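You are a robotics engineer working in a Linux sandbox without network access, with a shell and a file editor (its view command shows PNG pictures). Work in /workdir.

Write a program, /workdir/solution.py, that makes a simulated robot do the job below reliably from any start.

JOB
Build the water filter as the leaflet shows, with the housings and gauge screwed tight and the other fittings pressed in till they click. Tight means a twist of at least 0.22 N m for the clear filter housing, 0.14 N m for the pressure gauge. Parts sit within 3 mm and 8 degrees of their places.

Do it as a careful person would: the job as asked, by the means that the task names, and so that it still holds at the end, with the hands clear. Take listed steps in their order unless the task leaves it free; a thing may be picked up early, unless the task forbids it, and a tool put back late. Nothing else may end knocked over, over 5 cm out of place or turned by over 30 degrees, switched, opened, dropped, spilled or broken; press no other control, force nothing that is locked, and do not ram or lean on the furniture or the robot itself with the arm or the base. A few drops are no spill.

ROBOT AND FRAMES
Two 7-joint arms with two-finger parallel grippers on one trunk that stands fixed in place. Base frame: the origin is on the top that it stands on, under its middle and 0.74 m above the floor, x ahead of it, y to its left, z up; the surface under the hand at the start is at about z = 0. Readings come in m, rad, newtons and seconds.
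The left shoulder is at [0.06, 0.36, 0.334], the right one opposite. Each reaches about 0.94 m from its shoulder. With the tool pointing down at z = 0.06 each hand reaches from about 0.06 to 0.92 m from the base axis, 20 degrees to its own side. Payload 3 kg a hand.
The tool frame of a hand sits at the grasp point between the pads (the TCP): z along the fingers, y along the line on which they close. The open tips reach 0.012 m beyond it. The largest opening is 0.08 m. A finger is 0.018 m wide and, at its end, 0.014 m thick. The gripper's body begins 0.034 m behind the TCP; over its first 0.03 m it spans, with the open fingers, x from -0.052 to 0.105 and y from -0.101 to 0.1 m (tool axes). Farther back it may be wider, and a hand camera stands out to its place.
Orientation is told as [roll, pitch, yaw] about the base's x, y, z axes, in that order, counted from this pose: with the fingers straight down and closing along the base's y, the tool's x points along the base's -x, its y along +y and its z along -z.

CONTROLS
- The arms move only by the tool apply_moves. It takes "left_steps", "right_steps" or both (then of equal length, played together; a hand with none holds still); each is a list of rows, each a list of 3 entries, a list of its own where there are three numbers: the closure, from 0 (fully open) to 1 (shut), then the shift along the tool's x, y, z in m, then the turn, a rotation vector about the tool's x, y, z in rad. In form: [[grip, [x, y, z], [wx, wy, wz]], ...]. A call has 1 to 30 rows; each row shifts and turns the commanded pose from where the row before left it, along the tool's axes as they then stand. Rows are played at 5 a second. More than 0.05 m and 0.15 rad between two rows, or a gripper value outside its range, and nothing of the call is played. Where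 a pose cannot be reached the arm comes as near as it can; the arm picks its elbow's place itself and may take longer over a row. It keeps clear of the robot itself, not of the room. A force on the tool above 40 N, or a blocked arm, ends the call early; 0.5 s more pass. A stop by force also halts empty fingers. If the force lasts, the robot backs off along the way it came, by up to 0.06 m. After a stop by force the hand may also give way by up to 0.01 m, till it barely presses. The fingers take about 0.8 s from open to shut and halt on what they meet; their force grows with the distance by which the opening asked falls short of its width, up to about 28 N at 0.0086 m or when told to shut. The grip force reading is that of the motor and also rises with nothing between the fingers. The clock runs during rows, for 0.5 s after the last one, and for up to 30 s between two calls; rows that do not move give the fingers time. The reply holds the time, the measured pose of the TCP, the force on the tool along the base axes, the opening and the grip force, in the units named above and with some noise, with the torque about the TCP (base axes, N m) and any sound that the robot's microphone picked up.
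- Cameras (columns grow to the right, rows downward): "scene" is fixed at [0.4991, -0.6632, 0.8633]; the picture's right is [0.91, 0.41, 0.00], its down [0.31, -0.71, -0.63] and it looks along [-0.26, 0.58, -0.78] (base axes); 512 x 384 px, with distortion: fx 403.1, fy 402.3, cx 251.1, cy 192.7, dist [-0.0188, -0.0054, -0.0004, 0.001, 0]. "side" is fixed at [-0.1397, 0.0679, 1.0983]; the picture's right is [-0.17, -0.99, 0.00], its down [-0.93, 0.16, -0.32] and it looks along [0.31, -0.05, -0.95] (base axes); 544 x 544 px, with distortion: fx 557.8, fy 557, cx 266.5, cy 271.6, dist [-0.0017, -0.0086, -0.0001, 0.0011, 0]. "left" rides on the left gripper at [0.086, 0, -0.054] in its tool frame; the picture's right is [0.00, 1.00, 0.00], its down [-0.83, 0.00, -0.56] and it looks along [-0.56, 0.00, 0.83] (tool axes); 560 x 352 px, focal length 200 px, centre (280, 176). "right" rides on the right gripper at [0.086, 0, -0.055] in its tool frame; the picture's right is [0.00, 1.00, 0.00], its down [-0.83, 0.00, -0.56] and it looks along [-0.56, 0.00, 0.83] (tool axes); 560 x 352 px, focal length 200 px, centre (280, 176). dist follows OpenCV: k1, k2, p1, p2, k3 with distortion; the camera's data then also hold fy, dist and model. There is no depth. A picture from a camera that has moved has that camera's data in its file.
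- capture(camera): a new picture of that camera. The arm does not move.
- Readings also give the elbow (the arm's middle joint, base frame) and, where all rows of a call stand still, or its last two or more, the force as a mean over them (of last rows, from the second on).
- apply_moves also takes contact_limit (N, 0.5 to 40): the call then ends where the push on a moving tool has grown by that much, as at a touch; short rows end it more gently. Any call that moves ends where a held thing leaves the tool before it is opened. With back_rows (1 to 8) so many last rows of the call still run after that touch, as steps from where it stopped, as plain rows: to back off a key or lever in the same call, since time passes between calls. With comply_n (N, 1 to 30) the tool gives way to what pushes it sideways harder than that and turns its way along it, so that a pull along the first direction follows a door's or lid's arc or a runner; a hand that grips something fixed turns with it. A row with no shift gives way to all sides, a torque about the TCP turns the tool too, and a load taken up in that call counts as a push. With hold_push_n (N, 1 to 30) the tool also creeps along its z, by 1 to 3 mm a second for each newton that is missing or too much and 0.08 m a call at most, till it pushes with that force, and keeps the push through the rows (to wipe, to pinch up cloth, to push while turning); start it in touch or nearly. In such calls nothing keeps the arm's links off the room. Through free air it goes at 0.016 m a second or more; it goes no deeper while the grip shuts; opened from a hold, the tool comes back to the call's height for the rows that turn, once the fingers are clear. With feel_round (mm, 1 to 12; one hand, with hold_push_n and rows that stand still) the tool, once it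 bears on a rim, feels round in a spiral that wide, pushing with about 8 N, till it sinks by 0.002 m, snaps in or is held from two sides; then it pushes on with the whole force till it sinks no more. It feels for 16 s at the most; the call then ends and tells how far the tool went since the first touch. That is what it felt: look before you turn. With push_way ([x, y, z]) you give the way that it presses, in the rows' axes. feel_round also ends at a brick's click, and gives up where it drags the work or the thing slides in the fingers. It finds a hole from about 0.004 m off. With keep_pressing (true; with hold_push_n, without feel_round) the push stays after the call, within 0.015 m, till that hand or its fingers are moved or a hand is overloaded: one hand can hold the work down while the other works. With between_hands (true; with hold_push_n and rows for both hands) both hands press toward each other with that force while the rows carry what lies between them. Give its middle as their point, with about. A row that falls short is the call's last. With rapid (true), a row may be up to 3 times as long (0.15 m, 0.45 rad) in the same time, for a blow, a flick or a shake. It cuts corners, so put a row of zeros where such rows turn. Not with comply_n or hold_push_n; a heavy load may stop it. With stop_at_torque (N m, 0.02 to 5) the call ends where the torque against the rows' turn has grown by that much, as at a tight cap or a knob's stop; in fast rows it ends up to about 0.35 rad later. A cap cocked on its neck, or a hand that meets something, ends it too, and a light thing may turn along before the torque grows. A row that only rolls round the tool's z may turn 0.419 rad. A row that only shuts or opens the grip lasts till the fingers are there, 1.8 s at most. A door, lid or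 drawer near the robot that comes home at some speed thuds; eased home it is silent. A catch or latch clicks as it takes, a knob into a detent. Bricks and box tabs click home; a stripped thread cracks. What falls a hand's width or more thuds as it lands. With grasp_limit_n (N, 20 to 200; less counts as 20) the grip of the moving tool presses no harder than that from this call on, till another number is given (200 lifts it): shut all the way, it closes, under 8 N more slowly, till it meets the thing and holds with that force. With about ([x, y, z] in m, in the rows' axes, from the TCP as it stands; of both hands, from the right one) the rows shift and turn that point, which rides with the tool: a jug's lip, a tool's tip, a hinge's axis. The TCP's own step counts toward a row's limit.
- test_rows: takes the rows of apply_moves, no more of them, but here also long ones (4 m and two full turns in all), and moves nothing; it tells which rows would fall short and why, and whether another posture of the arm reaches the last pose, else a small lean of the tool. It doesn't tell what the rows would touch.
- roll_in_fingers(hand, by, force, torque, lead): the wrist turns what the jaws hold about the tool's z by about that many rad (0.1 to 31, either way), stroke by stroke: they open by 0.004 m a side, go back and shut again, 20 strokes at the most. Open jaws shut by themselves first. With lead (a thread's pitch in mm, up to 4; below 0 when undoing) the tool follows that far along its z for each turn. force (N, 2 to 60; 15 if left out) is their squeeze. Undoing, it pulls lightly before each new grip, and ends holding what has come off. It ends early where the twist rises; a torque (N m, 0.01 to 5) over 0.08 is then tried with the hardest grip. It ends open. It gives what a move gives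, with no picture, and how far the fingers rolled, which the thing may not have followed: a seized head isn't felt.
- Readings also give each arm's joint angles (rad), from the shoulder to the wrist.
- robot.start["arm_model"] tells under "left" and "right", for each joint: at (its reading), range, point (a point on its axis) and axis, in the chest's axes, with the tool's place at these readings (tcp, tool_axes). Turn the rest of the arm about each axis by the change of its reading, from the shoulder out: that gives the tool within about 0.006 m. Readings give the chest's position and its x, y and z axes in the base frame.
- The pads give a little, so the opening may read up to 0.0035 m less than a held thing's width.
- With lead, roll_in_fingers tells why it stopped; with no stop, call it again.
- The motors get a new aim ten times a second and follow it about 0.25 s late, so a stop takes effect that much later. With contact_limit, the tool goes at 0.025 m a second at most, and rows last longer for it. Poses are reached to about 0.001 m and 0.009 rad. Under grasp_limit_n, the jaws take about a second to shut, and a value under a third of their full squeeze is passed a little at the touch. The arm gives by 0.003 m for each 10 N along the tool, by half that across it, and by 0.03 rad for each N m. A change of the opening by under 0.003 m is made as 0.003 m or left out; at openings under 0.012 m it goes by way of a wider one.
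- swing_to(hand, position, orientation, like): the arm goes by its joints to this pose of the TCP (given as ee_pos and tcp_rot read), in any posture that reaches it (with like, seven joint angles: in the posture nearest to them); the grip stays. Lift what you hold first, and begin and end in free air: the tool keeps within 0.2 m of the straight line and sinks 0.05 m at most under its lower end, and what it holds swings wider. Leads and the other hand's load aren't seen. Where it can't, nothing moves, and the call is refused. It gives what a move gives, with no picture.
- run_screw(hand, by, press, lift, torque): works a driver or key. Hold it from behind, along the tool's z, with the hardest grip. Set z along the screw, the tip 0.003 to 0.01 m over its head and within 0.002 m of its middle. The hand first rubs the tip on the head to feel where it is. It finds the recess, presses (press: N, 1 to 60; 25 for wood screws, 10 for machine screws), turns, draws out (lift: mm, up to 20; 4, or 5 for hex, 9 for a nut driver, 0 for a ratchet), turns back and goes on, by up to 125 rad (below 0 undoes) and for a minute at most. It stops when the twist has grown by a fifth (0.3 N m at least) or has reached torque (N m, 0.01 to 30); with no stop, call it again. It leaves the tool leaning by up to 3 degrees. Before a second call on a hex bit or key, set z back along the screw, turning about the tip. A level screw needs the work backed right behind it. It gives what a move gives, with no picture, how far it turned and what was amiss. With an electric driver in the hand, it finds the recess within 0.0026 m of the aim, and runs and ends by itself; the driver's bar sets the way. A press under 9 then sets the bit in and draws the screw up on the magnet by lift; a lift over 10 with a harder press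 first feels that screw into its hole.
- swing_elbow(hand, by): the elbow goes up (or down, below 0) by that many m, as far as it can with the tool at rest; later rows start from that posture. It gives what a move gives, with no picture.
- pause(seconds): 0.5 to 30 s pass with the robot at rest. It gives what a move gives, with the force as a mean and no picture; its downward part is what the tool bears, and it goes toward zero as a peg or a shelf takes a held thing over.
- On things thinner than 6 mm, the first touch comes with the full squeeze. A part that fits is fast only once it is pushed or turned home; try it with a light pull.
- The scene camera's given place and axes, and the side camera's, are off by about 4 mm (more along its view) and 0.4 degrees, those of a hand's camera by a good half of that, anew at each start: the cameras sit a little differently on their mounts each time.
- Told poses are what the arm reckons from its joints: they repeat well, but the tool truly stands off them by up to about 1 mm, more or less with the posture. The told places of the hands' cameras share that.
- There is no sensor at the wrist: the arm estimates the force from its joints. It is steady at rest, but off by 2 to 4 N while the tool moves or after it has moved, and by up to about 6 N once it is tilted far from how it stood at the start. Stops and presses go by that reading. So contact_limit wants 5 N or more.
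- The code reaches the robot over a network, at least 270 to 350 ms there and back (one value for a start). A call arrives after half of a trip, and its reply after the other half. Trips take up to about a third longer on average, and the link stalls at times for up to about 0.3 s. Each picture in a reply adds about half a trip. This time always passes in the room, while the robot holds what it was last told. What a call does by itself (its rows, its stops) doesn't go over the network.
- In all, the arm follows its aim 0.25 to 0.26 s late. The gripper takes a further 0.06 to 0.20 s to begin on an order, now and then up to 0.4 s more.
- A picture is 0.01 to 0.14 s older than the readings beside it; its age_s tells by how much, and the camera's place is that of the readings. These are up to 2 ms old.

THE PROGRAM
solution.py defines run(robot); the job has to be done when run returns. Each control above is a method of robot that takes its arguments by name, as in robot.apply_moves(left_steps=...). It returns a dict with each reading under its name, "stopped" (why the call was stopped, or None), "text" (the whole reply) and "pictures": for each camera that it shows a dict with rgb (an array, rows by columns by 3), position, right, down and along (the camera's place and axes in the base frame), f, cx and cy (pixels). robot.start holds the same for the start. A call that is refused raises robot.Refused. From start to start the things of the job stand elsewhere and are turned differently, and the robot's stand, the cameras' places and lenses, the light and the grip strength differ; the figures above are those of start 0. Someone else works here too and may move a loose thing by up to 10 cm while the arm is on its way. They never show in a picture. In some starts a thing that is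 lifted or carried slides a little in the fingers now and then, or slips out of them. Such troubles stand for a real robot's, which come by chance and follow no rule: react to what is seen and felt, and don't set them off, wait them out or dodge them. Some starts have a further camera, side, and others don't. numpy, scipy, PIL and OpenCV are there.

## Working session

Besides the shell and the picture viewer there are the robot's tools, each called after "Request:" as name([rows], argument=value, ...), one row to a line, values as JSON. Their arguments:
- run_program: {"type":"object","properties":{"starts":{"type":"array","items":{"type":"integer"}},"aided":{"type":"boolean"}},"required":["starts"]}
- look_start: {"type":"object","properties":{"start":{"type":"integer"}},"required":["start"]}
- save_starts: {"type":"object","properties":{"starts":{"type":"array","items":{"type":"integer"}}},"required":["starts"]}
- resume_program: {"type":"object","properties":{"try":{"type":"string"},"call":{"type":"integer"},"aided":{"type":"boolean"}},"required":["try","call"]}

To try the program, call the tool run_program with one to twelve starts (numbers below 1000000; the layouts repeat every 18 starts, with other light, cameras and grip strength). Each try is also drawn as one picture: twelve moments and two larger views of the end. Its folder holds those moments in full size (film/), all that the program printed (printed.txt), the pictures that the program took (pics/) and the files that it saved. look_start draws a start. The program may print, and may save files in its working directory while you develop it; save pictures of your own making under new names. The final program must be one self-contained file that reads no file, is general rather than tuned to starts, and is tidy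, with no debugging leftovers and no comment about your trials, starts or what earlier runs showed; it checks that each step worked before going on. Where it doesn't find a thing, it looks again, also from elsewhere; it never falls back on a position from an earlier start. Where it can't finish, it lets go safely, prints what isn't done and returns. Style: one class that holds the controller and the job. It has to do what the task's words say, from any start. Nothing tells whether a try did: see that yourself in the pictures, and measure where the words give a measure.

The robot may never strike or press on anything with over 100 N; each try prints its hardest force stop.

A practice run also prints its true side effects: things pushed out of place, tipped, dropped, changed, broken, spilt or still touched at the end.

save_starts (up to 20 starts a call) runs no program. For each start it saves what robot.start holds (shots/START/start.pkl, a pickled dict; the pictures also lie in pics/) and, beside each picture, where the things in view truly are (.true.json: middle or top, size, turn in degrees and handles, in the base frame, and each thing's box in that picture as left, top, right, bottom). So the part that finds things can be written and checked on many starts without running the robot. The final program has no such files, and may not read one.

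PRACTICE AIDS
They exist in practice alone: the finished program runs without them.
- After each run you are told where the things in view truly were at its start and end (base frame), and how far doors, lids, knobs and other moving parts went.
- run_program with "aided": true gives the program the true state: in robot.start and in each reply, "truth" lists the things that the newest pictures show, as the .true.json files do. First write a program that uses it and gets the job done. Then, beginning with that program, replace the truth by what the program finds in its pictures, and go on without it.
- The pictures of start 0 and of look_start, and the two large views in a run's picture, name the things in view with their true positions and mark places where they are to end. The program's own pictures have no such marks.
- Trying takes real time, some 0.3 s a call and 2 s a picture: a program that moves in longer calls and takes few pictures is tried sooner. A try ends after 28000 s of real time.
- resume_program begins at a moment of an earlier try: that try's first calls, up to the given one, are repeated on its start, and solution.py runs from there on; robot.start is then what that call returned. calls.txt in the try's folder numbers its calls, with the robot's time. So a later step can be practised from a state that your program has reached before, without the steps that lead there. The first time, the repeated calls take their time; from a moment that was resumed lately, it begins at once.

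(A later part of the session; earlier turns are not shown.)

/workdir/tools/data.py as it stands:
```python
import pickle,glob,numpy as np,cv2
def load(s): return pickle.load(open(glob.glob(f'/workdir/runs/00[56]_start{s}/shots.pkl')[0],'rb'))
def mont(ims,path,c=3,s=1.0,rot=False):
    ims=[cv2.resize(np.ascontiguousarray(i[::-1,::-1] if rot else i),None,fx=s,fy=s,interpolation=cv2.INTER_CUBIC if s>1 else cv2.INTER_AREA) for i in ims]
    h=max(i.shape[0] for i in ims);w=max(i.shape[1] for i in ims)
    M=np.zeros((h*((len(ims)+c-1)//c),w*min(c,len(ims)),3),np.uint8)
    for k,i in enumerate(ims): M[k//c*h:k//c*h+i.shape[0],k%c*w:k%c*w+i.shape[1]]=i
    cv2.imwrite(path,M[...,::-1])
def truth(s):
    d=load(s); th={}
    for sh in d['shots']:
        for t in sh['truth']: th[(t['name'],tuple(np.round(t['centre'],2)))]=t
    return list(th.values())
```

```bash
cd /workdir && cat src/30_vision.py src/32_colour.py src/34_search.py
```

```text
# --------------------------------------------------------- pictures, edges

def camera_pose(view):
    """Where a picture was taken from: the told pose with the camera's found mounting error."""
    return view.told @ view.mount.error


def project(view, points):
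    seen = local(camera_pose(view), points)
    return seen[..., :2] / np.maximum(seen[..., 2:], 1e-3) * view.focal + view.centre


def lens_of(view):
    return np.array([[view.focal, 0, view.centre[0]], [0, view.focal, view.centre[1]], [0, 0, 1]])


def sample(image, pixels):
    pixels = np.asarray(pixels, np.float32)
    grid = pixels.reshape(len(pixels), -1, 2)
    values = cv2.remap(image, grid, None, cv2.INTER_LINEAR, borderMode=cv2.BORDER_CONSTANT)
    return values.reshape(pixels.shape[:-1] + image.shape[2:])


def in_sight(view, points, screens=()):
    """Which points lie in the picture, not behind the fingers or the given things."""
    shown = sample(view.free, project(view, points)) > 0.99
    eye = camera_pose(view)[:3, 3]
    for shape, pose in ((thing.shape, thing.pose) for thing in screens):
        rays, to_middle = points[shown] - eye, carry(pose, shape.middle) - eye
        along = np.clip(rays @ to_middle / np.sum(rays ** 2, 1), 0, 1)
        if len(rays) and np.linalg.norm(rays * along[:, None] - to_middle, axis=1).min() < shape.reach:
            shown[shown] = cast(shape, local(pose, eye), rays @ pose[:3, :3], 0.5 * MM).min(1) > 0.985
    return shown


def trace(view, shape, pose, screens=()):
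    """The shown outline of a shape: its points, their pixels, and the outline's normals in the picture."""
    points, tangents, shown = outline(shape, local(pose, camera_pose(view)[:3, 3]))
    points, tangents = carry(pose, points[shown]), tangents[shown] @ pose[:3, :3].T
    if len(points):
        shown = in_sight(view, points, screens)
        points, tangents = points[shown], tangents[shown]
    pixels = project(view, points)
    run = project(view, points + 1e-4 * tangents) - pixels
    return points, pixels, run[:, ::-1] * (1, -1) / (np.linalg.norm(run, axis=1, keepdims=True) + 1e-12)


def find_edges(view, pixels, normals, spread):
    """Offsets in pixels to the likeliest edge along each normal, and how clear that edge is (0 to 1)."""
    steps = np.arange(-math.ceil(5 * spread) - 3, math.ceil(5 * spread) + 4) * 0.5
    line = pixels[:, None] + steps[None, :, None] * normals[:, None]
    slope_x, slope_y = sample(view.slope_x, line), sample(view.slope_y, line)
    nx, ny = normals[:, None, :1], normals[:, None, 1:]
    across = np.linalg.norm(slope_x * nx + slope_y * ny, axis=2)
    along = np.linalg.norm(slope_y * nx - slope_x * ny, axis=2)
    before, here, after = across[:, :-2], across[:, 1:-1], across[:, 2:]
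    faint = sample(view.faint, pixels)[:, None]
    clear = here ** 2 / (here ** 2 + faint ** 2 + 4 * along[:, 1:-1] ** 2) * ((here >= before) & (here > after))
    best = np.argmax(clear * here ** 0.3 * np.exp(-0.5 * (steps[1:-1] / spread) ** 2), axis=1)
    pick = np.arange(len(pixels)), best
    shift = 0.25 * (before[pick] - after[pick]) / np.minimum(before[pick] - 2 * here[pick] + after[pick], -1e-9)
    return steps[1:-1][best] + np.clip(shift, -0.25, 0.25), clear[pick]


def pixel_rates(view, points, normals):
    """How far outline points move along their normals, in pixels, for each metre that they are shifted."""
    camera = camera_pose(view)
    seen = local(camera, points)
    depth = seen[:, 2:]
    rates = np.hstack([normals, -np.sum(normals * seen[:, :2], 1, keepdims=True) / depth]) * view.focal / depth
    return rates @ camera[:3, :3].T


def make_view(picture, mount, tool, opening):
    """A hand camera's picture with its slopes and the mask of what the gripper leaves free."""
    axes = Rotation.from_matrix(np.column_stack([picture[k] for k in ("right", "down", "along")])).as_matrix()
    rgb = np.asarray(picture["rgb"], np.float32)
    smooth = cv2.GaussianBlur(rgb, (0, 0), 0.7)
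    view = Record(told=frame(picture["position"], axes), mount=mount, tool=tool, opening=opening, rgb=smooth,
                  focal=picture["f"], centre=np.array([picture["cx"], picture["cy"]]) - 0.5, maps={},
                  slope_x=cv2.Scharr(smooth, -1, 1, 0) / 32, slope_y=cv2.Scharr(smooth, -1, 0, 1) / 32)
    grain = np.percentile(np.linalg.norm(view.slope_x, axis=2), 30)
    view.faint = (2.0 * grain + 0.3 + 0.012 * cv2.GaussianBlur(rgb.mean(2), (0, 0), 3)).astype(np.float32)
    free = np.ones(rgb.shape[:2], np.uint8)
    for box in finger_blocks(opening) + PALM:
        pixels = project(view, carry(tool @ box.pose, CORNERS * box.half))
        cv2.fillConvexPoly(free, cv2.convexHull(np.clip(pixels, -4000, 4000).astype(np.int32)), 0)
    free = cv2.erode(free, np.ones((2 * mount.doubt + 1,) * 2, np.uint8))
    free[:3] = free[-3:] = free[:, :3] = free[:, -3:] = 0
    view.free = free.astype(np.float32)
    return view


# ---------------------------------------------------------------- colours

# Mean and spread of warmth (red over blue), greenness and lightness, all as logarithms.
TONES = {
    "wood": ((0.53, 0.06, 0.0), (0.10, 0.035, 0.30)),
    "white": ((0.0, 0.0, 0.55), (0.06, 0.03, 0.38)),
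    "cream": ((0.23, 0.07, 0.25), (0.07, 0.03, 0.50)),
    "clear": ((-0.33, 0.02, 0.45), (0.09, 0.03, 0.30)),
    "grey": ((-0.23, -0.01, -0.2), (0.06, 0.03, 0.22)),
    "black": ((-0.17, -0.03, -0.9), (0.14, 0.04, 0.45)),
    "azure": ((-0.55, 0.0, -0.15), (0.10, 0.03, 0.28)),
    "blue": ((-1.1, 0.02, -0.15), (0.22, 0.07, 0.45)),
    "red": ((1.0, -0.47, -0.3), (0.28, 0.13, 0.50)),
    "orange": ((0.97, -0.04, -0.15), (0.17, 0.05, 0.35)),
    "green": ((-0.23, 0.46, -0.1), (0.12, 0.10, 0.50)),
}
TONE_LOW, TONE_STEP, TONE_BINS = np.float32([-1.4, -0.6, -1.3]), np.float32([0.025, 0.0125, 0.1]), (110, 92, 23)


def tone_table():
    """For each colour, how likely a pixel of each tone belongs to it; the last entry is for unseen pixels."""
    grid = np.indices(TONE_BINS).reshape(3, -1).T * TONE_STEP + TONE_LOW
    odds = {name: (1 + np.sum(((grid - mean) / spread) ** 2, 1) / 12) ** -7.5 / np.prod(spread) ** 0.5
            for name, (mean, spread) in TONES.items()}
    total = sum(odds.values()) + 0.05
    odds["blue"] = odds["blue"] * np.clip(-0.5 - 1.4 * grid[:, 0], 0, 1)
    odds["black"] = odds["black"] + 0.7 * odds["grey"]
    odds["steel"] = odds["white"] + odds["black"] + odds["clear"] + 0.5 * odds["cream"]
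    return {name: np.float32(np.append(share / total, 0)) for name, share in odds.items()}


TONE_TABLE = tone_table()
UNSEEN = int(np.prod(TONE_BINS))


def colour_cast(warmth, greenness, weight):
    """The shift of warmth and greenness that best explains the pixels as table, boards and white things."""
    span, step = (np.arange(-40, 41), np.arange(-20, 21)), TONE_STEP[:2]
    counts = np.histogram2d(warmth.ravel() / step[0], greenness.ravel() / step[1], weights=weight.ravel(),
                            bins=(np.arange(-56.5, 57), np.arange(-28.5, 29)))[0]
    grid = np.stack(np.meshgrid(*span, indexing="ij"), -1) * step
    likely = sum(np.exp(-0.5 * np.sum(((grid - TONES[name][0][:2]) / TONES[name][1][:2]) ** 2, -1)) * share
                 for name, share in (("white", 1), ("wood", 0.6), ("azure", 0.6), ("grey", 0.3)))
    fit = cv2.matchTemplate(np.float32(counts), np.float32(np.log1p(likely / 0.05)), cv2.TM_CCORR)
    return (np.unravel_index(fit.argmax(), fit.shape) - np.array([16, 8])) * step


def tone_map(view):
    """Each pixel's entry in the tone table. Lightness is told against the table top round about."""
    def blurred(image):
        small = cv2.resize(np.float32(image), None, fx=1 / 16, fy=1 / 16, interpolation=cv2.INTER_AREA)
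        return cv2.GaussianBlur(small, (0, 0), 4) + 0.01 * small.mean() + 1e-9

    def near(name):
        (warm, green, _), (spread, _, _) = TONES[name]
        return (np.abs(warmth - warm) < 1.4 * spread) & (np.abs(greenness - green) < 0.06)

    red, green, blue = cv2.split(np.log(view.rgb + 2))
    light = (red + green + blue) / 3 - math.log(140)
    warmth, greenness = red - blue + 0.09 * light, green - (red + blue) / 2
    weight = ((view.rgb.max(2) < 245) * (2 - view.free))[::4, ::4]
    cast_warmth, cast_greenness = colour_cast(warmth[::4, ::4], greenness[::4, ::4], weight)
    warmth, greenness = warmth - float(cast_warmth), greenness - float(cast_greenness)
    known = {name: near(name) * view.free * share for name, share in (("wood", 1), ("azure", 1), ("white", 0.05))}
    usual = blurred(sum(mask * (light - TONES[name][0][2]) for name, mask in known.items()))
    light -= cv2.resize(usual / blurred(sum(known.values())), light.shape[::-1])
    bins = [np.int32((value - low) / step + 0.5)
            for value, low, step in zip((warmth, greenness, light), TONE_LOW, TONE_STEP)]
    return np.where(view.free > 0, np.ravel_multi_index(bins, TONE_BINS, mode="clip"), UNSEEN).astype(np.int32)


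def tones_at(view, points):
    pixels = np.int32(project(view, points).clip(0, np.array(view.tones.shape[::-1]) - 1) + 0.5)
    return view.tones[pixels[..., 1], pixels[..., 0]]


# --------------------------------------------------------- finding things

CLEAR_SCORE = {"base": 1.5, "leaflet": 1.6, "grey board": 1.3, "blue board": 1.45, "spout": 1.45, "elbow": 1.5}
PLAIN = ("white", "steel", "black")
MOUNT_DOUBT = (0.003, 0.003)


def grain_map(view):
    """How strongly, and along which doubled angle, edges run near each pixel."""
    xx, yy, xy = (cv2.transform(a * b, np.ones((1, 3))) for a, b in
                  ((view.slope_x, view.slope_x), (view.slope_y, view.slope_y), (view.slope_x, view.slope_y)))
    scale = view.free / (1.3 * cv2.GaussianBlur(xx + yy, (0, 0), 2.5) + 2 * view.faint ** 2)
    return cv2.GaussianBlur(cv2.merge([(yy - xx) * scale, -2 * xy * scale]), (0, 0), 1.2)


@functools.lru_cache(None)
def probes(kind):
    """A few points of a thing's faces, edges and axes, enough to rate many poses quickly."""
    shape = SHAPES[kind]
    faces = skin(shape, 400)
    colours, picks, weights = np.array(faces.colours), [], []
    for colour in sorted(set(faces.colours) - {None}):
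        own = np.flatnonzero(colours == colour)
        share = len(own) / len(colours)
        chosen = own[np.unique(np.linspace(0, len(own) - 1, 8 + int(90 * share)).astype(int))]
        picks += list(chosen)
        weights += [(share + 0.18) / len(chosen)] * len(chosen)
    main = "white" if kind == "gauge" else max(set(colours[picks]), key=list(colours).count)
    stride = 1 + (len(shape.points) + 2 * len(shape.side_rod)) // 110
    rims, side_rod = shape.points[::stride], shape.side_rod[::stride]
    ways = np.array([way for way in itertools.product((-1, 0, 1), repeat=3) if any(way)])
    open_to = np.array([cast(shape, shape.middle + way, rims - shape.middle - way, 0.15 * MM).min(1) > 1 for way in ways])
    return Record(points=faces.points[picks], normals=faces.normals[picks], weights=np.array(weights) / sum(weights),
                  colours=colours[picks], main_colour=main, hull=np.vstack([faces.points[::4], rims]), rims=rims,
                  rim_ways=shape.tangents[::stride], ways=ways / np.linalg.norm(ways, axis=1)[:, None], open_to=open_to,
                  spine=shape.start[side_rod] + shape.axis[side_rod] * shape.side_height[::stride, None], side_rod=side_rod)


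def rate_poses(kind, poses, views):
    """How well the colours and edges of the views agree with the thing at each pose; about 1 at best."""
    shape, probe = SHAPES[kind], probes(kind)
    total, weight = np.zeros(len(poses)), np.full(len(poses), 1e-6)
    tangents = np.float32(np.vstack([probe.rim_ways] + [shape.axis[probe.side_rod]] * 2).T)
    for view in views:
        height, width = view.tones.shape
        seen = inverse(camera_pose(view))[:3] @ poses
        eyes = np.float32(-np.einsum("nij,ni->nj", seen[:, :, :3], seen[:, :, 3]))
        turns, shifts = np.split(np.float32(lens_of(view) @ seen), [3], axis=2)

        def places(points):
            x, y, z = (turns @ np.float32(points) + shifts).transpose(1, 0, 2)
            x, y = x / np.maximum(z, 1e-3), y / np.maximum(z, 1e-3)
            return x, y, np.int32(y.clip(0, height - 1) + 0.5) * width + np.int32(x.clip(0, width - 1) + 0.5)

        tones = view.tones.ravel()[places(probe.points.T)[2]]
        facing = np.maximum(eyes @ probe.normals.T - np.sum(probe.points * probe.normals, 1), 0) * probe.weights
        match = np.empty(tones.shape, np.float32)
        for colour in set(probe.colours):
            match[:, probe.colours == colour] = TONE_TABLE[colour][tones[:, probe.colours == colour]]
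        shown = facing * (tones != UNSEEN) / (facing.sum(1, keepdims=True) + 1e-9)

        across = np.cross(shape.axis, eyes[:, None] - shape.start)
        across = (across * (shape.radius / (np.linalg.norm(across, axis=2) + 1e-9))[..., None])[:, probe.side_rod]
        edges = np.concatenate([np.broadcast_to(probe.rims, (len(poses),) + probe.rims.shape),
                                probe.spine + across, probe.spine - across], 1)
        x, y, index = places(edges.transpose(0, 2, 1))
        dx, dy, dz = (turns @ tangents).transpose(1, 0, 2)
        dx, dy = dx - x * dz, dy - y * dz
        run = np.hypot(dx, dy) + 1e-9
        grain = view.grain.reshape(-1, 2)[index]
        along = (grain[..., 0] * (dx * dx - dy * dy) + grain[..., 1] * 2 * dx * dy) / run ** 2
        run[:, :len(probe.rims)] *= probe.open_to[np.argmax((eyes - shape.middle) @ probe.ways.T, 1)]

        nearness = 1 / np.linalg.norm(eyes - shape.middle, axis=1).clip(0.15) ** 2
        total += nearness * (0.5 * np.sum(shown * match, 1) + np.sum(run * along, 1) / run.sum(1))
        weight += nearness * (0.1 + 0.9 * shown.sum(1))
    return total / weight


def patches(kind, views, low, high, others):
    """Yields clusters of points at which the views agree on the thing's main colour, the likeliest first."""
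    reach, colour = SHAPES[kind].reach, probes(kind).main_colour
    step, heights = max(0.003, reach / 15), np.linspace(0.005, 1.6 * min(reach, 0.06), 8)
    columns, rows = np.int32((np.subtract(high, low)[:2]) / step) + 1
    spots = np.stack(np.meshgrid(low[0] + step * np.arange(columns), low[1] + step * np.arange(rows), heights), -1)
    bulky = ("housing", "leaflet", *COLLARS) + ("base",) * (colour in PLAIN)
    hulls = [carry(thing.pose, probes(thing.kind).hull) for thing in others if thing.kind in bulky]
    tally = np.zeros((rows, columns, len(heights), 2), np.float32)
    for view in views:
        bare = view.free.copy()
        for corners in hulls:
            corners = corners[local(camera_pose(view), corners)[:, 2] > 0.03]
            if len(corners):
                cv2.fillConvexPoly(bare, cv2.convexHull(np.int32(project(view, corners))), 0)
        camera = lens_of(view) @ inverse(camera_pose(view))[:3]
        image = cv2.merge([TONE_TABLE[colour][view.tones] * bare, bare])
        for k, height in enumerate(heights):
            plane = camera @ np.array([[step, 0, low[0]], [0, step, low[1]], [0, 0, height], [0, 0, 1]])
            tally[:, :, k] += cv2.warpPerspective(image, plane, (columns, rows), flags=cv2.WARP_INVERSE_MAP | cv2.INTER_LINEAR)
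    votes = (tally[..., 0] / (tally[..., 1] + 0.5)) ** 2
    likely = votes > 0.05
    votes[likely] *= room_round([t for t in others if "board" not in t.kind], spots[likely]) > 0.004
    for twin in (thing for thing in others if thing.kind == kind):
        votes *= np.linalg.norm(spots[..., :2] - middle_of(twin)[:2], axis=3) > 0.04
    wider = cv2.getStructuringElement(cv2.MORPH_ELLIPSE, (2 * int(1.1 * reach / step) + 1,) * 2)
    peaks = cv2.morphologyEx(cv2.GaussianBlur(votes, (0, 0), 0.25 * reach / step), cv2.MORPH_TOPHAT, wider).max(2)
    while peaks.max() > 0.005:
        away = np.linalg.norm(spots[..., 0, :2] - spots[np.unravel_index(peaks.argmax(), peaks.shape)][0, :2], axis=2)
        peaks[away < reach] = 0
        yield spots[away < 0.8 * reach].reshape(-1, 3), votes[away < 0.8 * reach].ravel().astype(float) ** 2 + 1e-9


def scatter(kind, spots, votes, count, dice):
    """Random poses of a thing at rest that pass through the spots."""
    probe = probes(kind)
    yaw, spin = dice.uniform(-math.pi, math.pi, (2, count))
    draw = dice.random(count) * (kind not in FURNITURE)
    tilt = np.where(draw < 0.25, 0, np.where(draw < 0.65, math.pi / 2, np.arccos(dice.uniform(-1, 1, count))))
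    spin = np.where(draw < 0.65, np.sign(spin) * tilt, spin)
    yaw = yaw / 5 - math.pi / 2 if kind in FURNITURE and kind != "base" else yaw
    poses = np.tile(np.eye(4), (count, 1, 1))
    poses[:, :3, :3] = Rotation.from_euler("ZYZ", np.column_stack([yaw, tilt, spin])).as_matrix()
    anchors = dice.choice(probe.points[probe.colours == probe.main_colour], (12, count)).mean(0)
    through = dice.choice(spots, (12, count), p=votes / votes.sum()).mean(0)
    poses[:, :3, 3] = through - np.einsum("nij,nj->ni", poses[:, :3, :3], anchors)
    poses[:, 2, 3] = 0 if kind in FURNITURE else poses[:, 2, 3] + dice.uniform(0, 0.016, count) - foot_of(kind, poses)
    return poses


def foot_of(kind, poses):
    return (poses[..., 2, :3] @ probes(kind).hull.T).min(-1) + poses[..., 2, 3]


def landmarks(kind, poses):
    """Points of a thing that tell its poses apart, whatever its turn about a round axis."""
    shape = SHAPES[kind]
    ways = [Z, -Z] + [X] * (kind not in ROUND)
    return (poses[:, :3, :3] @ (shape.middle + 0.7 * shape.reach * np.array(ways)).T + poses[:, :3, 3:]).reshape(len(poses), -1)


def climb(kind, poses, rate, dice, keep=15, rounds=11):
    """Improves the best of the poses by ever smaller random steps. Gives a few unlike ones, the best first."""
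    shape, flat = SHAPES[kind], kind in FURNITURE
    scores = rate(poses)
    for stage in np.linspace(0, 1, rounds):
        marks, open_scores, best = landmarks(kind, poses), scores.copy(), []
        while len(best) < keep * 0.2 ** stage and np.isfinite(open_scores.max()):
            best.append(open_scores.argmax())
            open_scores[np.linalg.norm(marks - marks[best[-1]], axis=1) < 0.6 * shape.reach] = -np.inf
        poses, scores = poses[best], scores[best]
        if stage == 1:
            return poses
        young = np.repeat(poses, 14 * keep // max(len(poses), keep // 3), 0)
        steps = 0.25 * 0.25 ** stage * dice.standard_t(3, (len(young), 6)) * (dice.random((len(young), 6)) < 0.6)
        steps *= (0.08, 0.08, 0, 0, 0, 0.5) if flat else np.append(shape.half.clip(0.012, 0.04), (1.3, 1.3, 1.3))
        change = np.tile(np.eye(4), (len(young), 1, 1))
        change[:, :3, :3] = Rotation.from_rotvec(steps[:, 3:]).as_matrix()
        pivots = dice.choice(probes(kind).points, (2, len(young))).mean(0)
        change[:, :3, 3] = steps[:, :3] + pivots - np.einsum("nij,nj->ni", change[:, :3, :3], pivots)
        young = young @ change
        poses, scores = np.concatenate([poses, young]), np.concatenate([scores, rate(young)])


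def leeway(shift, spin, axes=np.eye(3)):
    """How far a pose may be off: metres along and radians about the given axes."""
    return np.kron(np.eye(2), axes) * np.concatenate([np.ones(3) * shift, np.ones(3) * spin])


def refine(sightings, spreads=(2.5, 2, 1.5, 1, 1), mounts=()):
    """Moves things, and camera mounts, within their leeway till their outlines lie on the pictures' edges.

    A sighting is a view and a thing with shape, pose, leeway and screens. Each thing is also given
    `fit`, the share of its outline that lies on an edge, and `shown`, the length of that outline.
    """
    things = list({id(thing): thing for _, thing in sightings}.values())
    columns = {id(item): 6 * k + np.arange(6) for k, item in enumerate(things + list(mounts))}
    moved = np.zeros(6 * len(columns))
    for spread in spreads:
        stiffness, pull = np.eye(len(moved)), -moved
        for thing in things:
            thing.fit, thing.shown = 0.0, 1e-9
        for view, thing in sightings:
            points, pixels, normals = trace(view, thing.shape, thing.pose, thing.screens)
            if len(points) < 4:
                continue
            offsets, clear = find_edges(view, pixels, normals, spread)
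            rates, camera = pixel_rates(view, points, normals), camera_pose(view)
            slopes = np.hstack([rates, np.cross(points - carry(thing.pose, thing.shape.middle), rates)]) @ thing.leeway
            index = columns[id(thing)]
            if id(view.mount) in columns:
                turning = np.cross(points - camera[:3, 3], rates)
                slopes = np.hstack([slopes, -np.hstack([rates, turning]) @ leeway(*MOUNT_DOUBT, camera[:3, :3])])
                index = np.concatenate([index, columns[id(view.mount)]])
            weights = clear / (1 + (offsets / (0.6 * spread)) ** 2) ** 2 / (0.5 + spread) ** 2 * min(1, 150 / len(points))
            stiffness[np.ix_(index, index)] += slopes.T @ (slopes * weights[:, None])
            pull[index] += slopes.T @ (weights * offsets)
            zoom = np.linalg.norm(rates, axis=1) * MM
            thing.fit += np.sum(zoom * clear / (1 + (offsets / (0.8 + 0.3 * zoom)) ** 4))
            thing.shown += zoom.sum()
        step = np.linalg.solve(stiffness, pull)
        moved += step
        for thing in things:
            change = thing.leeway @ step[columns[id(thing)]]
            thing.pose = shifted(turned(thing.pose, turn(change[3:]), carry(thing.pose, thing.shape.middle)), change[:3])
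            thing.fit /= thing.shown
        for mount in mounts:
            change = leeway(*MOUNT_DOUBT) @ step[columns[id(mount)]]
            mount.error = mount.error @ frame(change[:3], turn(change[3:]))


def make_thing(kind, pose, play=None, screens=()):
    return Record(kind=kind, shape=SHAPES[kind], pose=pose, leeway=play, screens=list(screens), fit=0.0, shown=0.0)


def middle_of(thing):
    return carry(thing.pose, thing.shape.middle)


def room_round(things, points, enough=0.03):
    """Distances from points to the nearest of the things, as far as they are under `enough`."""
    room = np.full(len(points), enough)
    for thing in things:
        own = local(thing.pose, points)
        near = np.flatnonzero(np.all(np.abs(own - thing.shape.middle) < thing.shape.half + enough, 1))
        if len(near):
            room[near] = np.minimum(room[near], clearance(thing.shape, own[near]))
    return room


def best_views(views, place, count=5):
    ranked = sorted(views, key=lambda view: length(camera_pose(view)[:3, 3] - place) + (not in_sight(view, place[None])[0]))
    return ranked[:count]


def socket_feet(kind, things):
    """Where the foot of a fitting is when it stands in one of the boards' sockets."""
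    stem, radius = STEMS.get(kind, (0, 0))
    return [carry(thing.pose, np.array([x, y, top - stem]) * MM) for thing in things
            for x, y, top, bore in SOCKETS.get(thing.kind, ()) if 0 < bore - radius < 1]


def resting(kind, others):
    """A rating of how natural poses are for a thing at rest, and the leeway that it has there."""
    feet = np.reshape(socket_feet(kind, others), (-1, 1, 3))
    twins = np.reshape([middle_of(thing) for thing in others if thing.kind == kind], (-1, 1, 3))

    def natural(poses):
        foot = foot_of(kind, poses)
        afloat = np.clip(foot - 0.018, 0, 0.005) + np.maximum(-0.002 - foot, 0)
        averted = (poses[:, 0, 1] < 0.7) * (kind in FURNITURE[1:])
        socketed = np.exp(-np.sum((poses[:, :3, 3] - feet) ** 2, 2) / 0.003 ** 2).sum(0) * (poses[:, 2, 2] > 0.98)
        middles = poses[:, :3, :3] @ SHAPES[kind].middle + poses[:, :3, 3]
        taken = np.sum(np.linalg.norm(middles - twins, axis=2) < 0.02, 0)
        return 0.03 * (poses[:, 2, 2] > 0.99) + 0.3 * socketed - 20 * afloat - averted - taken

    return natural, leeway((0.01, 0.01, 0), 0.05 * Z) if kind in FURNITURE else leeway(0.004, 0.15)


def settle(kind, poses, views, others, dice, prior=None):
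    """The thing at the best pose to be reached from the guesses, with a `score` of about 1 if it is there."""
    def rate(poses):
        return rate_poses(kind, poses, views) + natural(poses)

    natural, play = prior or resting(kind, others)
    views = best_views(views, carry(poses.mean(0), SHAPES[kind].middle), 10 if kind == "leaflet" else 5)
    found = [make_thing(kind, pose, play, others) for pose in climb(kind, poses, rate, dice)]
    for thing in found:
        refine([(view, thing) for view in views])
        overlap = np.mean(room_round(others, carry(thing.pose, probes(kind).hull)) < -0.003)
        halo = middle_of(thing) + 1.2 * thing.shape.reach * np.array([level(k * math.pi / 8) for k in range(16)])
        alike = np.mean([TONE_TABLE[probes(kind).main_colour][tones_at(view, halo)] for view in views])
        evidence = rate(thing.pose[None])[0] + thing.fit - 0.4 * alike
        thing.score = evidence / CLEAR_SCORE.get(kind, 1.75) - min(0.3, 2 * overlap)
    return max(found, key=lambda thing: thing.score)


def search(kind, views, low, high, others, dice, hints=(), tries=6):
    """Looks for a thing within an area, first at the hinted poses. Gives the best match, or None."""
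    found = [settle(kind, np.array(hints), views, others, dice)] if len(hints) else []
    for spots, votes in itertools.islice(patches(kind, views, low, high, others), tries):
        if any(thing.score > 0.9 for thing in found):
            break
        found.append(settle(kind, scatter(kind, spots, votes, 600, dice), views, others, dice))
    best = max(found, key=lambda thing: thing.score, default=None)
    if best:
        again = scatter(kind, middle_of(best)[None], np.ones(1), 900 if best.score < 1 else 200, dice)
        flips = [best.pose @ turned(np.eye(4), turn(math.pi * axis), best.shape.middle + slide * MM * Z)
                 for axis in ([Z] if kind in FURNITURE else [X, Y, Z, unit(X + Z), unit(X - Z)]) for slide in (-9, -4, 0, 4)]
        best = settle(kind, np.concatenate([again, flips, [best.pose]]), views, others, dice)
    return best


def pad_sighting(view):
    """The open fingers in their own camera's picture: they show how that camera sits on its mount."""
    pads = Record(shape=PAD_LINES, pose=view.tool, leeway=leeway(1e-4, 0), screens=[])
    return Record(**{**vars(view), "free": np.ones_like(view.free)}), pads


def table_edge(views, origin, outward, span):
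    """How far from the origin the wooden top ends in one direction, judged over a strip to the left of that line."""
    steps = np.arange(0, 0.6, 0.004)
    spots = origin + steps[:, None, None] * outward + np.linspace(0, span, 40)[:, None] * np.cross(Z, outward)
    tones = np.array([tones_at(view, spots) for view in views])
    wooden = (TONE_TABLE["wood"] + TONE_TABLE["orange"])[tones] - 0.3 * (tones != UNSEEN)
    return steps[np.argmax(np.cumsum(wooden.sum((0, 2))))]
```

```bash
cd /workdir; cat tools/lib.py tools/t_find.py tools/t_cal.py tools/t_plan.py
```

```text
import glob as _g
for _f in sorted(_g.glob('/workdir/src/[1-5]*.py')): exec(compile(open(_f).read(),_f,'exec'))
from data import *
def tool_of(read,h): return frame(read[h+'_ee_pos'],Rotation.from_euler('xyz',read[h+'_tcp_rot']).as_matrix()@DOWN)
def new_mount(): return Record(error=np.eye(4),doubt=8,white=np.ones(3))
def views_of(shots,mounts=None):
    mounts=mounts or {h:new_mount() for h in ('left','right')}
    out=[]
    for s in shots:
        v=make_view(s['pic'],mounts[s['h']],tool_of(s['read'],s['h']),s['read'][s['h']+'_opening']); v.raw=s['pic']['rgb']; v.h=s['h']; v.truth=s.get('truth'); out.append(v)
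    return out
def draw(view,items,scale=3,box=None,gain=None,col=(255,255,0)):
    P=[trace(view,sh,po)[1] for sh,po in items]
    if box is None:
        A=np.vstack(P)
        if not len(A): return np.zeros((8,8,3),np.uint8)
        box=[max(0,int(A[:,0].min()-8)),max(0,int(A[:,1].min()-8)),int(A[:,0].max()+9),int(A[:,1].max()+9)]
    im=view.raw[box[1]:box[3],box[0]:box[2]].astype(np.float32)
    if scale>50: scale=scale/max(im.shape[:2])
    im=np.clip(im*(gain or 240/np.percentile(im,99.5)),0,255).astype(np.uint8)
    im=cv2.resize(im,None,fx=scale,fy=scale,interpolation=cv2.INTER_CUBIC)
    for p in np.vstack(P) if P else []:
        cv2.circle(im,tuple(np.round(((p-box[:2]+0.5)*scale-0.5)*16).astype(int).tolist()),10,col,-1,cv2.LINE_AA,4)
    return im
def cal_views(s):
    c=pickle.load(open('/workdir/view/cal.pkl','rb'))[s]
    m={h:new_mount() for h in ('left','right')}
    for h in m: m[h].error=c[h]; m[h].doubt=3
    return views_of(load(s)['shots'],m),c['base']
PAL=dict(wood=(120,80,30),white=(255,255,255),cream=(255,255,120),clear=(120,230,255),grey=(110,110,110),black=(0,0,0),azure=(70,100,160),blue=(0,0,255),red=(255,0,0),orange=(255,140,0),green=(0,220,0))
def labels(v):
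    T=dict(TONE_TABLE); T['black']=T['black']-0.7*T['grey']
    rest=1-sum(T[n] for n in PAL)
    L=sum(T[n][:,None]*np.array(c) for n,c in PAL.items())+rest[:,None]*np.array((200,0,200))
    return L.clip(0,255).astype(np.uint8)[v.tones]
DECKPTS=np.array([(x,y,34) for x in (-125,-43,43,125) for y in (-15,10,55)])*MM
def col_views(s):
    W,B=cal_views(s)
    for V in (W[:6],W[6:]):
        for v in V: v.tones=tone_map(v); v.grain=grain_map(v)
    return W,B
def crop(v,c,r,size=260,items=()):
    p=project(v,np.array(c)); d=local(camera_pose(v),c)[2]; k=r*200/d
    M=np.array([[2*k/size,0,p[0]-k],[0,2*k/size,p[1]-k]])
    im=cv2.warpAffine(v.raw,M,(size,size),flags=cv2.INTER_CUBIC|cv2.WARP_INVERSE_MAP).astype(float)
    im=np.clip(im*240/(1+np.percentile(im,99.5)),0,255).astype(np.uint8)
    for sh,po in items:
        for q in trace(v,sh,po)[1]: cv2.circle(im,tuple(np.round((q-p+k)*size/2/k*16).astype(int).tolist()),12,(255,0,255),-1,cv2.LINE_AA,4)
    return im
BASE=SHAPES['base']
import sys,time
from measure import *
NAMES={'grey board':'grey parts','blue board':'blue parts'}
ORDER=['base','grey board','blue board','leaflet']+['housing']*3+['ring']*3+['green','black','cream','stopper','knob','gauge','elbow','spout']
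mid=middle_of; RB=[make_thing('robot',np.eye(4))]
def survey(W,dice,T=None):
    known=[]
    for kind in ORDER:
        t0=time.time(); hints=[]
        if kind=='spout': hints=[known[2].pose@frame((.045,.092,.011),turn(Z*a)@turn(Y*.06)) for a in np.arange(0,6.28,.1)]
        if kind=='leaflet': hints=[frame((dice.uniform(.45,.75),dice.uniform(-.2,.3),0),turn(Z*dice.normal(-1.57,.1))) for _ in range(600)]
        lo,hi=(0.12,-0.6),(0.66,0.62)
        if len(known)>3:
            c=known[1 if kind in ('housing','ring','stopper','elbow') else 2].pose[:3,3]; lo,hi=c-0.2,c+0.2
        t=search(kind,W,lo,hi,known+RB,dice,hints)
        if not t or t.score<0.8: t=max([x for x in (t,search(kind,W,(0.12,-0.6),(0.66,0.62),known+RB,dice,hints,12)) if x],key=lambda t:t.score)
        known.append(t); t.took=time.time()-t0
    return known
if __name__=='__main__':
  for s in eval(sys.argv[1]):
    W,B=col_views(s); T=truth(s); dice=np.random.default_rng(int(sys.argv[2]) if len(sys.argv)>2 else 1); t0=time.time()
    K=survey(W,dice); line=''
    used=[]
    for t in K:
        b=min([b for b in named(T,NAMES.get(t.kind,t.kind)) if not any(u['name']==b['name'] and length(np.subtract(u['centre'],b['centre']))<.02 for u in used)],key=lambda b:length(b['centre']-mid(t))); used.append(b)
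        e=length(b['centre']-mid(t))*1000,angle_between(t.pose[:3,2],Z)/DEG-b['tilt'],wrap(azimuth_of(t.pose[:3,0])-b['yaw']*DEG)/DEG*(t.shape.reach>.12)
        if t.kind in('ring','cream','black','green'): e=e[0],min(abs(e[1]),abs(180-e[1]-2*b['tilt'])),0
        if e[0]>4 or 8<abs(e[1]) or abs(e[2])>3: 
            line+=f' BAD:{t.kind}[{t.score:.2f} d%.0f t%.0f y%.0f]'%e
            mont([crop(v,b['centre'],t.shape.reach*1.3,220,[(t.shape,t.pose)]) for v in best_views(W,np.array(b['centre']),4)],f'/tmp/bad_{s}_{t.kind[:4]}.png',4)
        elif t.score<0.9: line+=f' {t.kind} {t.score:.2f}'
    print(s,f'{time.time()-t0:.0f}s',line,flush=True)
    pickle.dump([(k.kind,k.pose) for k in K],open(f'/workdir/view/found{s}.pkl','wb'))
import sys
from measure import *
for s in eval(sys.argv[1]):
    W=views_of(load(s)['shots']); C=pickle.load(open('/workdir/view/cal.pkl','rb'))[s]; dice=np.random.default_rng(0); M=[W[0].mount,W[6].mount]
    def err(): return ' '.join(str(np.round(((m.error-C[h])@[0,0,.12,1])[:3]*1000,1)) for m,h in zip(M,('left','right')))
    for v in W: v.tones=tone_map(v); v.grain=grain_map(v)
    b=search('base',W,(0.1,-.3),(.6,.3),[],dice); sc=b.score
    S=[(v,b) for v in W]
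    refine(S,(6,5,4,3,2,2,1.5,1),M); e1=err()
    P=[pad_sighting(v) for v in W]
    refine(P[::2]+S,(3,2,1.5,1,1,.7),M); f=[round(np.mean([p.fit for v,p in Q]),2).item() for Q in (P[:6:2],P[6::2])]
    print(s,'%.2f %.2f'%(sc,b.fit),e1,f,'|',err(),np.round((b.pose-C['base'])[:2,3]*1000,1))
import sys,time
from lib import *
np.set_printoptions(suppress=True,precision=2,linewidth=200)
PARK=np.array([-0.25,-0.6,0,2.35,0,1.25,0])
SEAT={'ring':(55,55),'cream':(37,56),'black':(37,56),'green':(37,56),'housing':(45.4,129),'elbow':(35.7,47.7),'gauge':(40,45.5),'stopper':(35,45.5),'knob':(40.5,52.5),'spout':(35.5,53.5)}
import os
if not os.path.exists('/workdir/view/walls.pkl'):
    o={}
    for s in range(18):
        W,_=col_views(s); wy=0.4+table_edge(W[3:6],np.array([.55,.4,0]),Y,.35); o[s]=(0.45+table_edge(W[3:6],np.array([.45,wy-.17,0]),X,.15),wy)
    pickle.dump(o,open('/workdir/view/walls.pkl','wb'))
WALLS=pickle.load(open('/workdir/view/walls.pkl','rb'))
def setup(s):
    st=load(s)['start']; chest=frame(st['chest position'],np.transpose(st['chest axes']))
    arms=[Record(name=h,chain=make_chain(st['arm_model'][h],chest),failures=[]) for h in ('left','right')]
    for a,b in (arms,arms[::-1]): a.idle_twin=arm_thing(b.chain,PARK)
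    T=[make_thing(k,at_rest(k,p) if k in HOLDS else p) for k,p in pickle.load(open(f'/workdir/view/found{s}.pkl','rb'))]
    return arms,T+[make_thing('robot',np.eye(4)),make_thing('walls',frame((*WALLS[s],0)))]
def tilt(t): return round(angle_between(t[:3,2],-Z)/DEG)
if __name__=='__main__':
  for s in eval(sys.argv[1]):
    arms,T=setup(s); base=T[0]; t0=time.time(); line=''
    jobs=[('ring',c) for c in COLLARS.values()]+list(COLLARS.items())+[('housing',c) for c in COLLARS.values()]+list(PORTS.items())
    for kind,xy in jobs:
        seat=base.pose@frame(np.array((*xy,SEAT[kind][0]))*MM,turn(Z*math.pi*(kind=='elbow'))); line+=f" {kind[:2]}:"
        for n in range(3):
          for styles in (False,True):
            opts=[]
            for part in [t for t in T if t.kind==kind and not hasattr(t,'done')]:
                O=[t for t in T if t is not part]
                sc=Record(arms=arms,things=O,maps=relief(O+[make_thing('berth',np.eye(4))]),thorough=styles)
                opts.append(plan_move(sc,part,seat,(SEAT[kind][1]-SEAT[kind][0])*MM,2+2*n))
            m=min(opts,key=lambda o:o.cost); part=m.part
            if m.cost<12: break
          if m.cost>1e3: line+='XXXXX'; break
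          if m.cost>6 or n: line+=f"{m.take.arm.name[0].upper()}{tilt(m.take.tool)}/{tilt(m.put.tool)}={m.cost:.0f}"+'*'*styles+'~'*int(m.take.grip.cost>1.4)
          if m.put.final: break
          line+='P>' if m.put.part[2,3]>.035 else 'S>' if m.put.depth else '>'; part.pose=m.put.part
        part.pose=shifted(seat,-Z*{'ring':.021,'housing':.0074,'gauge':.0037}.get(kind,0)); part.done=1
    print(s,f'{time.time()-t0:.0f}s',line,flush=True)
```

```bash
cd /workdir && cat tools/exp.py; cat tools/data.py; ls runs/010_start19; head -c 1500 runs/010_start19/calls.txt; echo; head -c 3000 runs/010_start19/printed.txt
```

```text
import numpy as np, math, pickle, os, time
from scipy.spatial.transform import Rotation as Rot
_log=open("log.txt","w")
def print(*a): _log.write(" ".join(map(str,a))+"\n"); _log.flush()
np.set_printoptions(suppress=True,linewidth=200)
R0=np.diag([-1.,1.,-1.]); D=math.radians
def rv(v): return Rot.from_rotvec(v).as_matrix()
def Rz(a): return rv([0,0,D(a)])
def Ry(a): return rv([0,D(a),0])
def Rx(a): return rv([D(a),0,0])
def cam(yaw,elev): return Rz(yaw)@Ry(elev-55.8)@R0
KNOWN=('time','left_','right_','chest','left joints allow','right joints allow')
class B:
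    def __init__(s,robot):
        s.r=robot; s.last=robot.start; s.cmd={}; s.shots=[]; s.g={h:max(0,1-s.last[h+'_opening']/0.08) for h in ('left','right')}; s.t0=time.time()
        for h in ('left','right'): s.cmd[h]=s.pose(h)
    def pose(s,h):
        return np.array(s.last[h+'_ee_pos']), Rot.from_euler('xyz',s.last[h+'_tcp_rot']).as_matrix()@R0
    def rows(s,h,p,R,step=0.04,turn=0.14):
        p0,Ra=s.cmd[h]; p=np.array(p,float)
        w=Rot.from_matrix(Ra.T@R).as_rotvec()
        n=max(1,math.ceil(np.linalg.norm(p-p0)/step-1e-6),math.ceil(np.linalg.norm(w)/turn))
        return [[s.g[h],((Ra@rv(w*i/n)).T@(p-p0)/n).tolist(),(w/n).tolist()] for i in range(n)]
    def tell(s,h,tag):
        L=s.last; q,Q=s.pose(h); p,R=s.cmd[h]
        extra=[l for l in L['text'].split('\n') if not l.startswith(KNOWN)]
        print(f"{L['time']:6.1f} {h[0]} {tag}",'pos',np.round(q*1000,1),'err',np.round((q-p)*1000,1),np.round(Rot.from_matrix(Q@R.T).as_rotvec(),3),'F',L[h+'_contact_force'],'M',L[h+'_moment'],'op',L[h+'_opening'],L[h+'_grip_force'],*extra)
    def go(s,h,p,R=None,step=0.049,turn=0.148,tag='',still=0,**k):
        R=s.cmd[h][1] if R is None else R
        rows=s.rows(h,p,R,step,turn)+[[s.g[h],[0,0,0],[0,0,0]]]*still
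        for i in range(0,len(rows),30):
            s.last=s.r.apply_moves(**{h+'_steps':rows[i:i+30]},**k)
            if s.last['stopped']: break
        s.cmd[h]=(np.array(p,float),R); s.tell(h,tag)
        if s.last['stopped'] or 'out of reach' in s.last['text'] or 'hold_push_n' in k or 'comply_n' in k: s.cmd[h]=s.pose(h)
        return s.last
    def by(s,h,d,**k): return s.go(h,s.cmd[h][0]+np.array(d),**k)
    def grip(s,h,w,**k):
        s.g[h]=1-w/0.08; return s.by(h,[0,0,0],tag=f'grip{w}',**k)
    def call(s,name,h,**k):
        s.last=getattr(s.r,name)(hand=h,**k); s.tell(h,name+str(k)); s.cmd[h]=s.pose(h); s.g[h]=max(0,1-s.last[h+'_opening']/0.08) if name=='roll_in_fingers' else s.g[h]; return s.last
    def campose(s,h,c,R): return np.array(c)-R@np.array([0.086,0,-0.054])
    def aim(s,h,target,dist,R):
        s.go(h,s.campose(h,np.array(target)-R@np.array([-0.5626,0,0.8268])*dist,R),R)
    def shot(s,h,tag='',show=()):
        r=s.r.capture(camera=h)
        s.shots.append(dict(tag=tag,h=h,pic=r['pictures'][h],truth=r.get('truth'),read={k:v for k,v in s.last.items() if k not in('pictures','truth')}))
        print('  shot',len(s.shots)-1,h,tag,[(t['name'].split()[-1],t['centre'],t['yaw'],t['tilt']) for t in r.get('truth') or [] if any(n in t['name'] for n in show)])
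        pickle.dump(s.shots,open('shots.pkl','wb'))
        return r.get('truth')
    def home(s):
        for h,y in (('left',0.4),('right',-0.3)):
            p=s.cmd[h][0].copy(); p[2]=0.37
            s.go(h,p,R0); s.go(h,[0.38,y,0.34],R0)
BASE7=np.array([[-0.02551,0.99967,0,0.36123],[-0.99967,-0.02551,0,-0.08186],[0,0,1,0]])
def on(x,y,z,T=BASE7): return T@np.array([x/1000,y/1000,z/1000,1])
import pickle,glob,numpy as np,cv2
def load(s): return pickle.load(open(glob.glob(f'/workdir/runs/00[56]_start{s}/shots.pkl')[0],'rb'))
def mont(ims,path,c=3,s=1.0,rot=False):
    ims=[cv2.resize(np.ascontiguousarray(i[::-1,::-1] if rot else i),None,fx=s,fy=s,interpolation=cv2.INTER_CUBIC if s>1 else cv2.INTER_AREA) for i in ims]
    h=max(i.shape[0] for i in ims);w=max(i.shape[1] for i in ims)
    M=np.zeros((h*((len(ims)+c-1)//c),w*min(c,len(ims)),3),np.uint8)
    for k,i in enumerate(ims): M[k//c*h:k//c*h+i.shape[0],k%c*w:k%c*w+i.shape[1]]=i
    cv2.imwrite(path,M[...,::-1])
def truth(s):
    d=load(s); th={}
    for sh in d['shots']:
        for t in sh['truth']: th[(t['name'],tuple(np.round(t['centre'],2)))]=t
    return list(th.values())
calls.txt
film
film.png
log.txt
pics
printed.txt
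shots.pkl
solution.py
1 0.9 s apply_moves
2 2.1 s apply_moves
3 3.4 s apply_moves
4 6.0 s apply_moves
5 7.9 s apply_moves
6 11.1 s apply_moves
7 12.6 s apply_moves
8 14.2 s apply_moves
9 14.5 s capture
10 16.8 s apply_moves
11 18.2 s apply_moves
12 18.6 s capture
13 20.9 s apply_moves
14 22.5 s apply_moves
15 22.9 s capture
16 27.6 s apply_moves
17 27.9 s capture
18 29.1 s apply_moves
19 32.1 s apply_moves
20 32.4 s capture
21 34.2 s apply_moves
22 37.3 s apply_moves
23 39.0 s apply_moves
24 40.0 s apply_moves
25 44.3 s apply_moves
26 45.5 s apply_moves
27 48.5 s apply_moves
28 50.2 s apply_moves
29 51.3 s apply_moves
30 54.3 s apply_moves
31 56.0 s apply_moves
32 59.0 s apply_moves
33 60.8 s apply_moves
34 61.8 s apply_moves
35 64.8 s apply_moves
36 66.5 s apply_moves
37 69.5 s apply_moves
38 71.3 s apply_moves
39 72.3 s apply_moves
40 75.4 s apply_moves
41 75.7 s capture
42 77.6 s apply_moves
43 80.6 s apply_moves
44 82.3 s apply_moves
45 83.4 s apply_moves
46 87.2 s apply_moves
47 88.8 s apply_moves
48 91.9 s apply_moves
49 93.6 s apply_moves
50 94.7 s apply_moves
51 97.7 s apply_moves
52 99.8 s apply_moves
53 102.8 s apply_moves
54 104.6 s apply_moves
55 105.7 s apply_moves
56 110.7 s apply_moves
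57 112.3 s apply_moves
58 115.4 s apply_moves
59 116.8 s apply_moves
60 117.8 s apply_moves
61 120.9 s apply_moves
62 121.3 s capture
63 123.0 s apply_moves
64 126.1 s apply_moves
65 127.7 s apply_moves
66 128.8 s apply_moves
67 132.6 s apply_moves
68 134.2 s apply_moves
69 137.3 s apply_moves
70 138.
```

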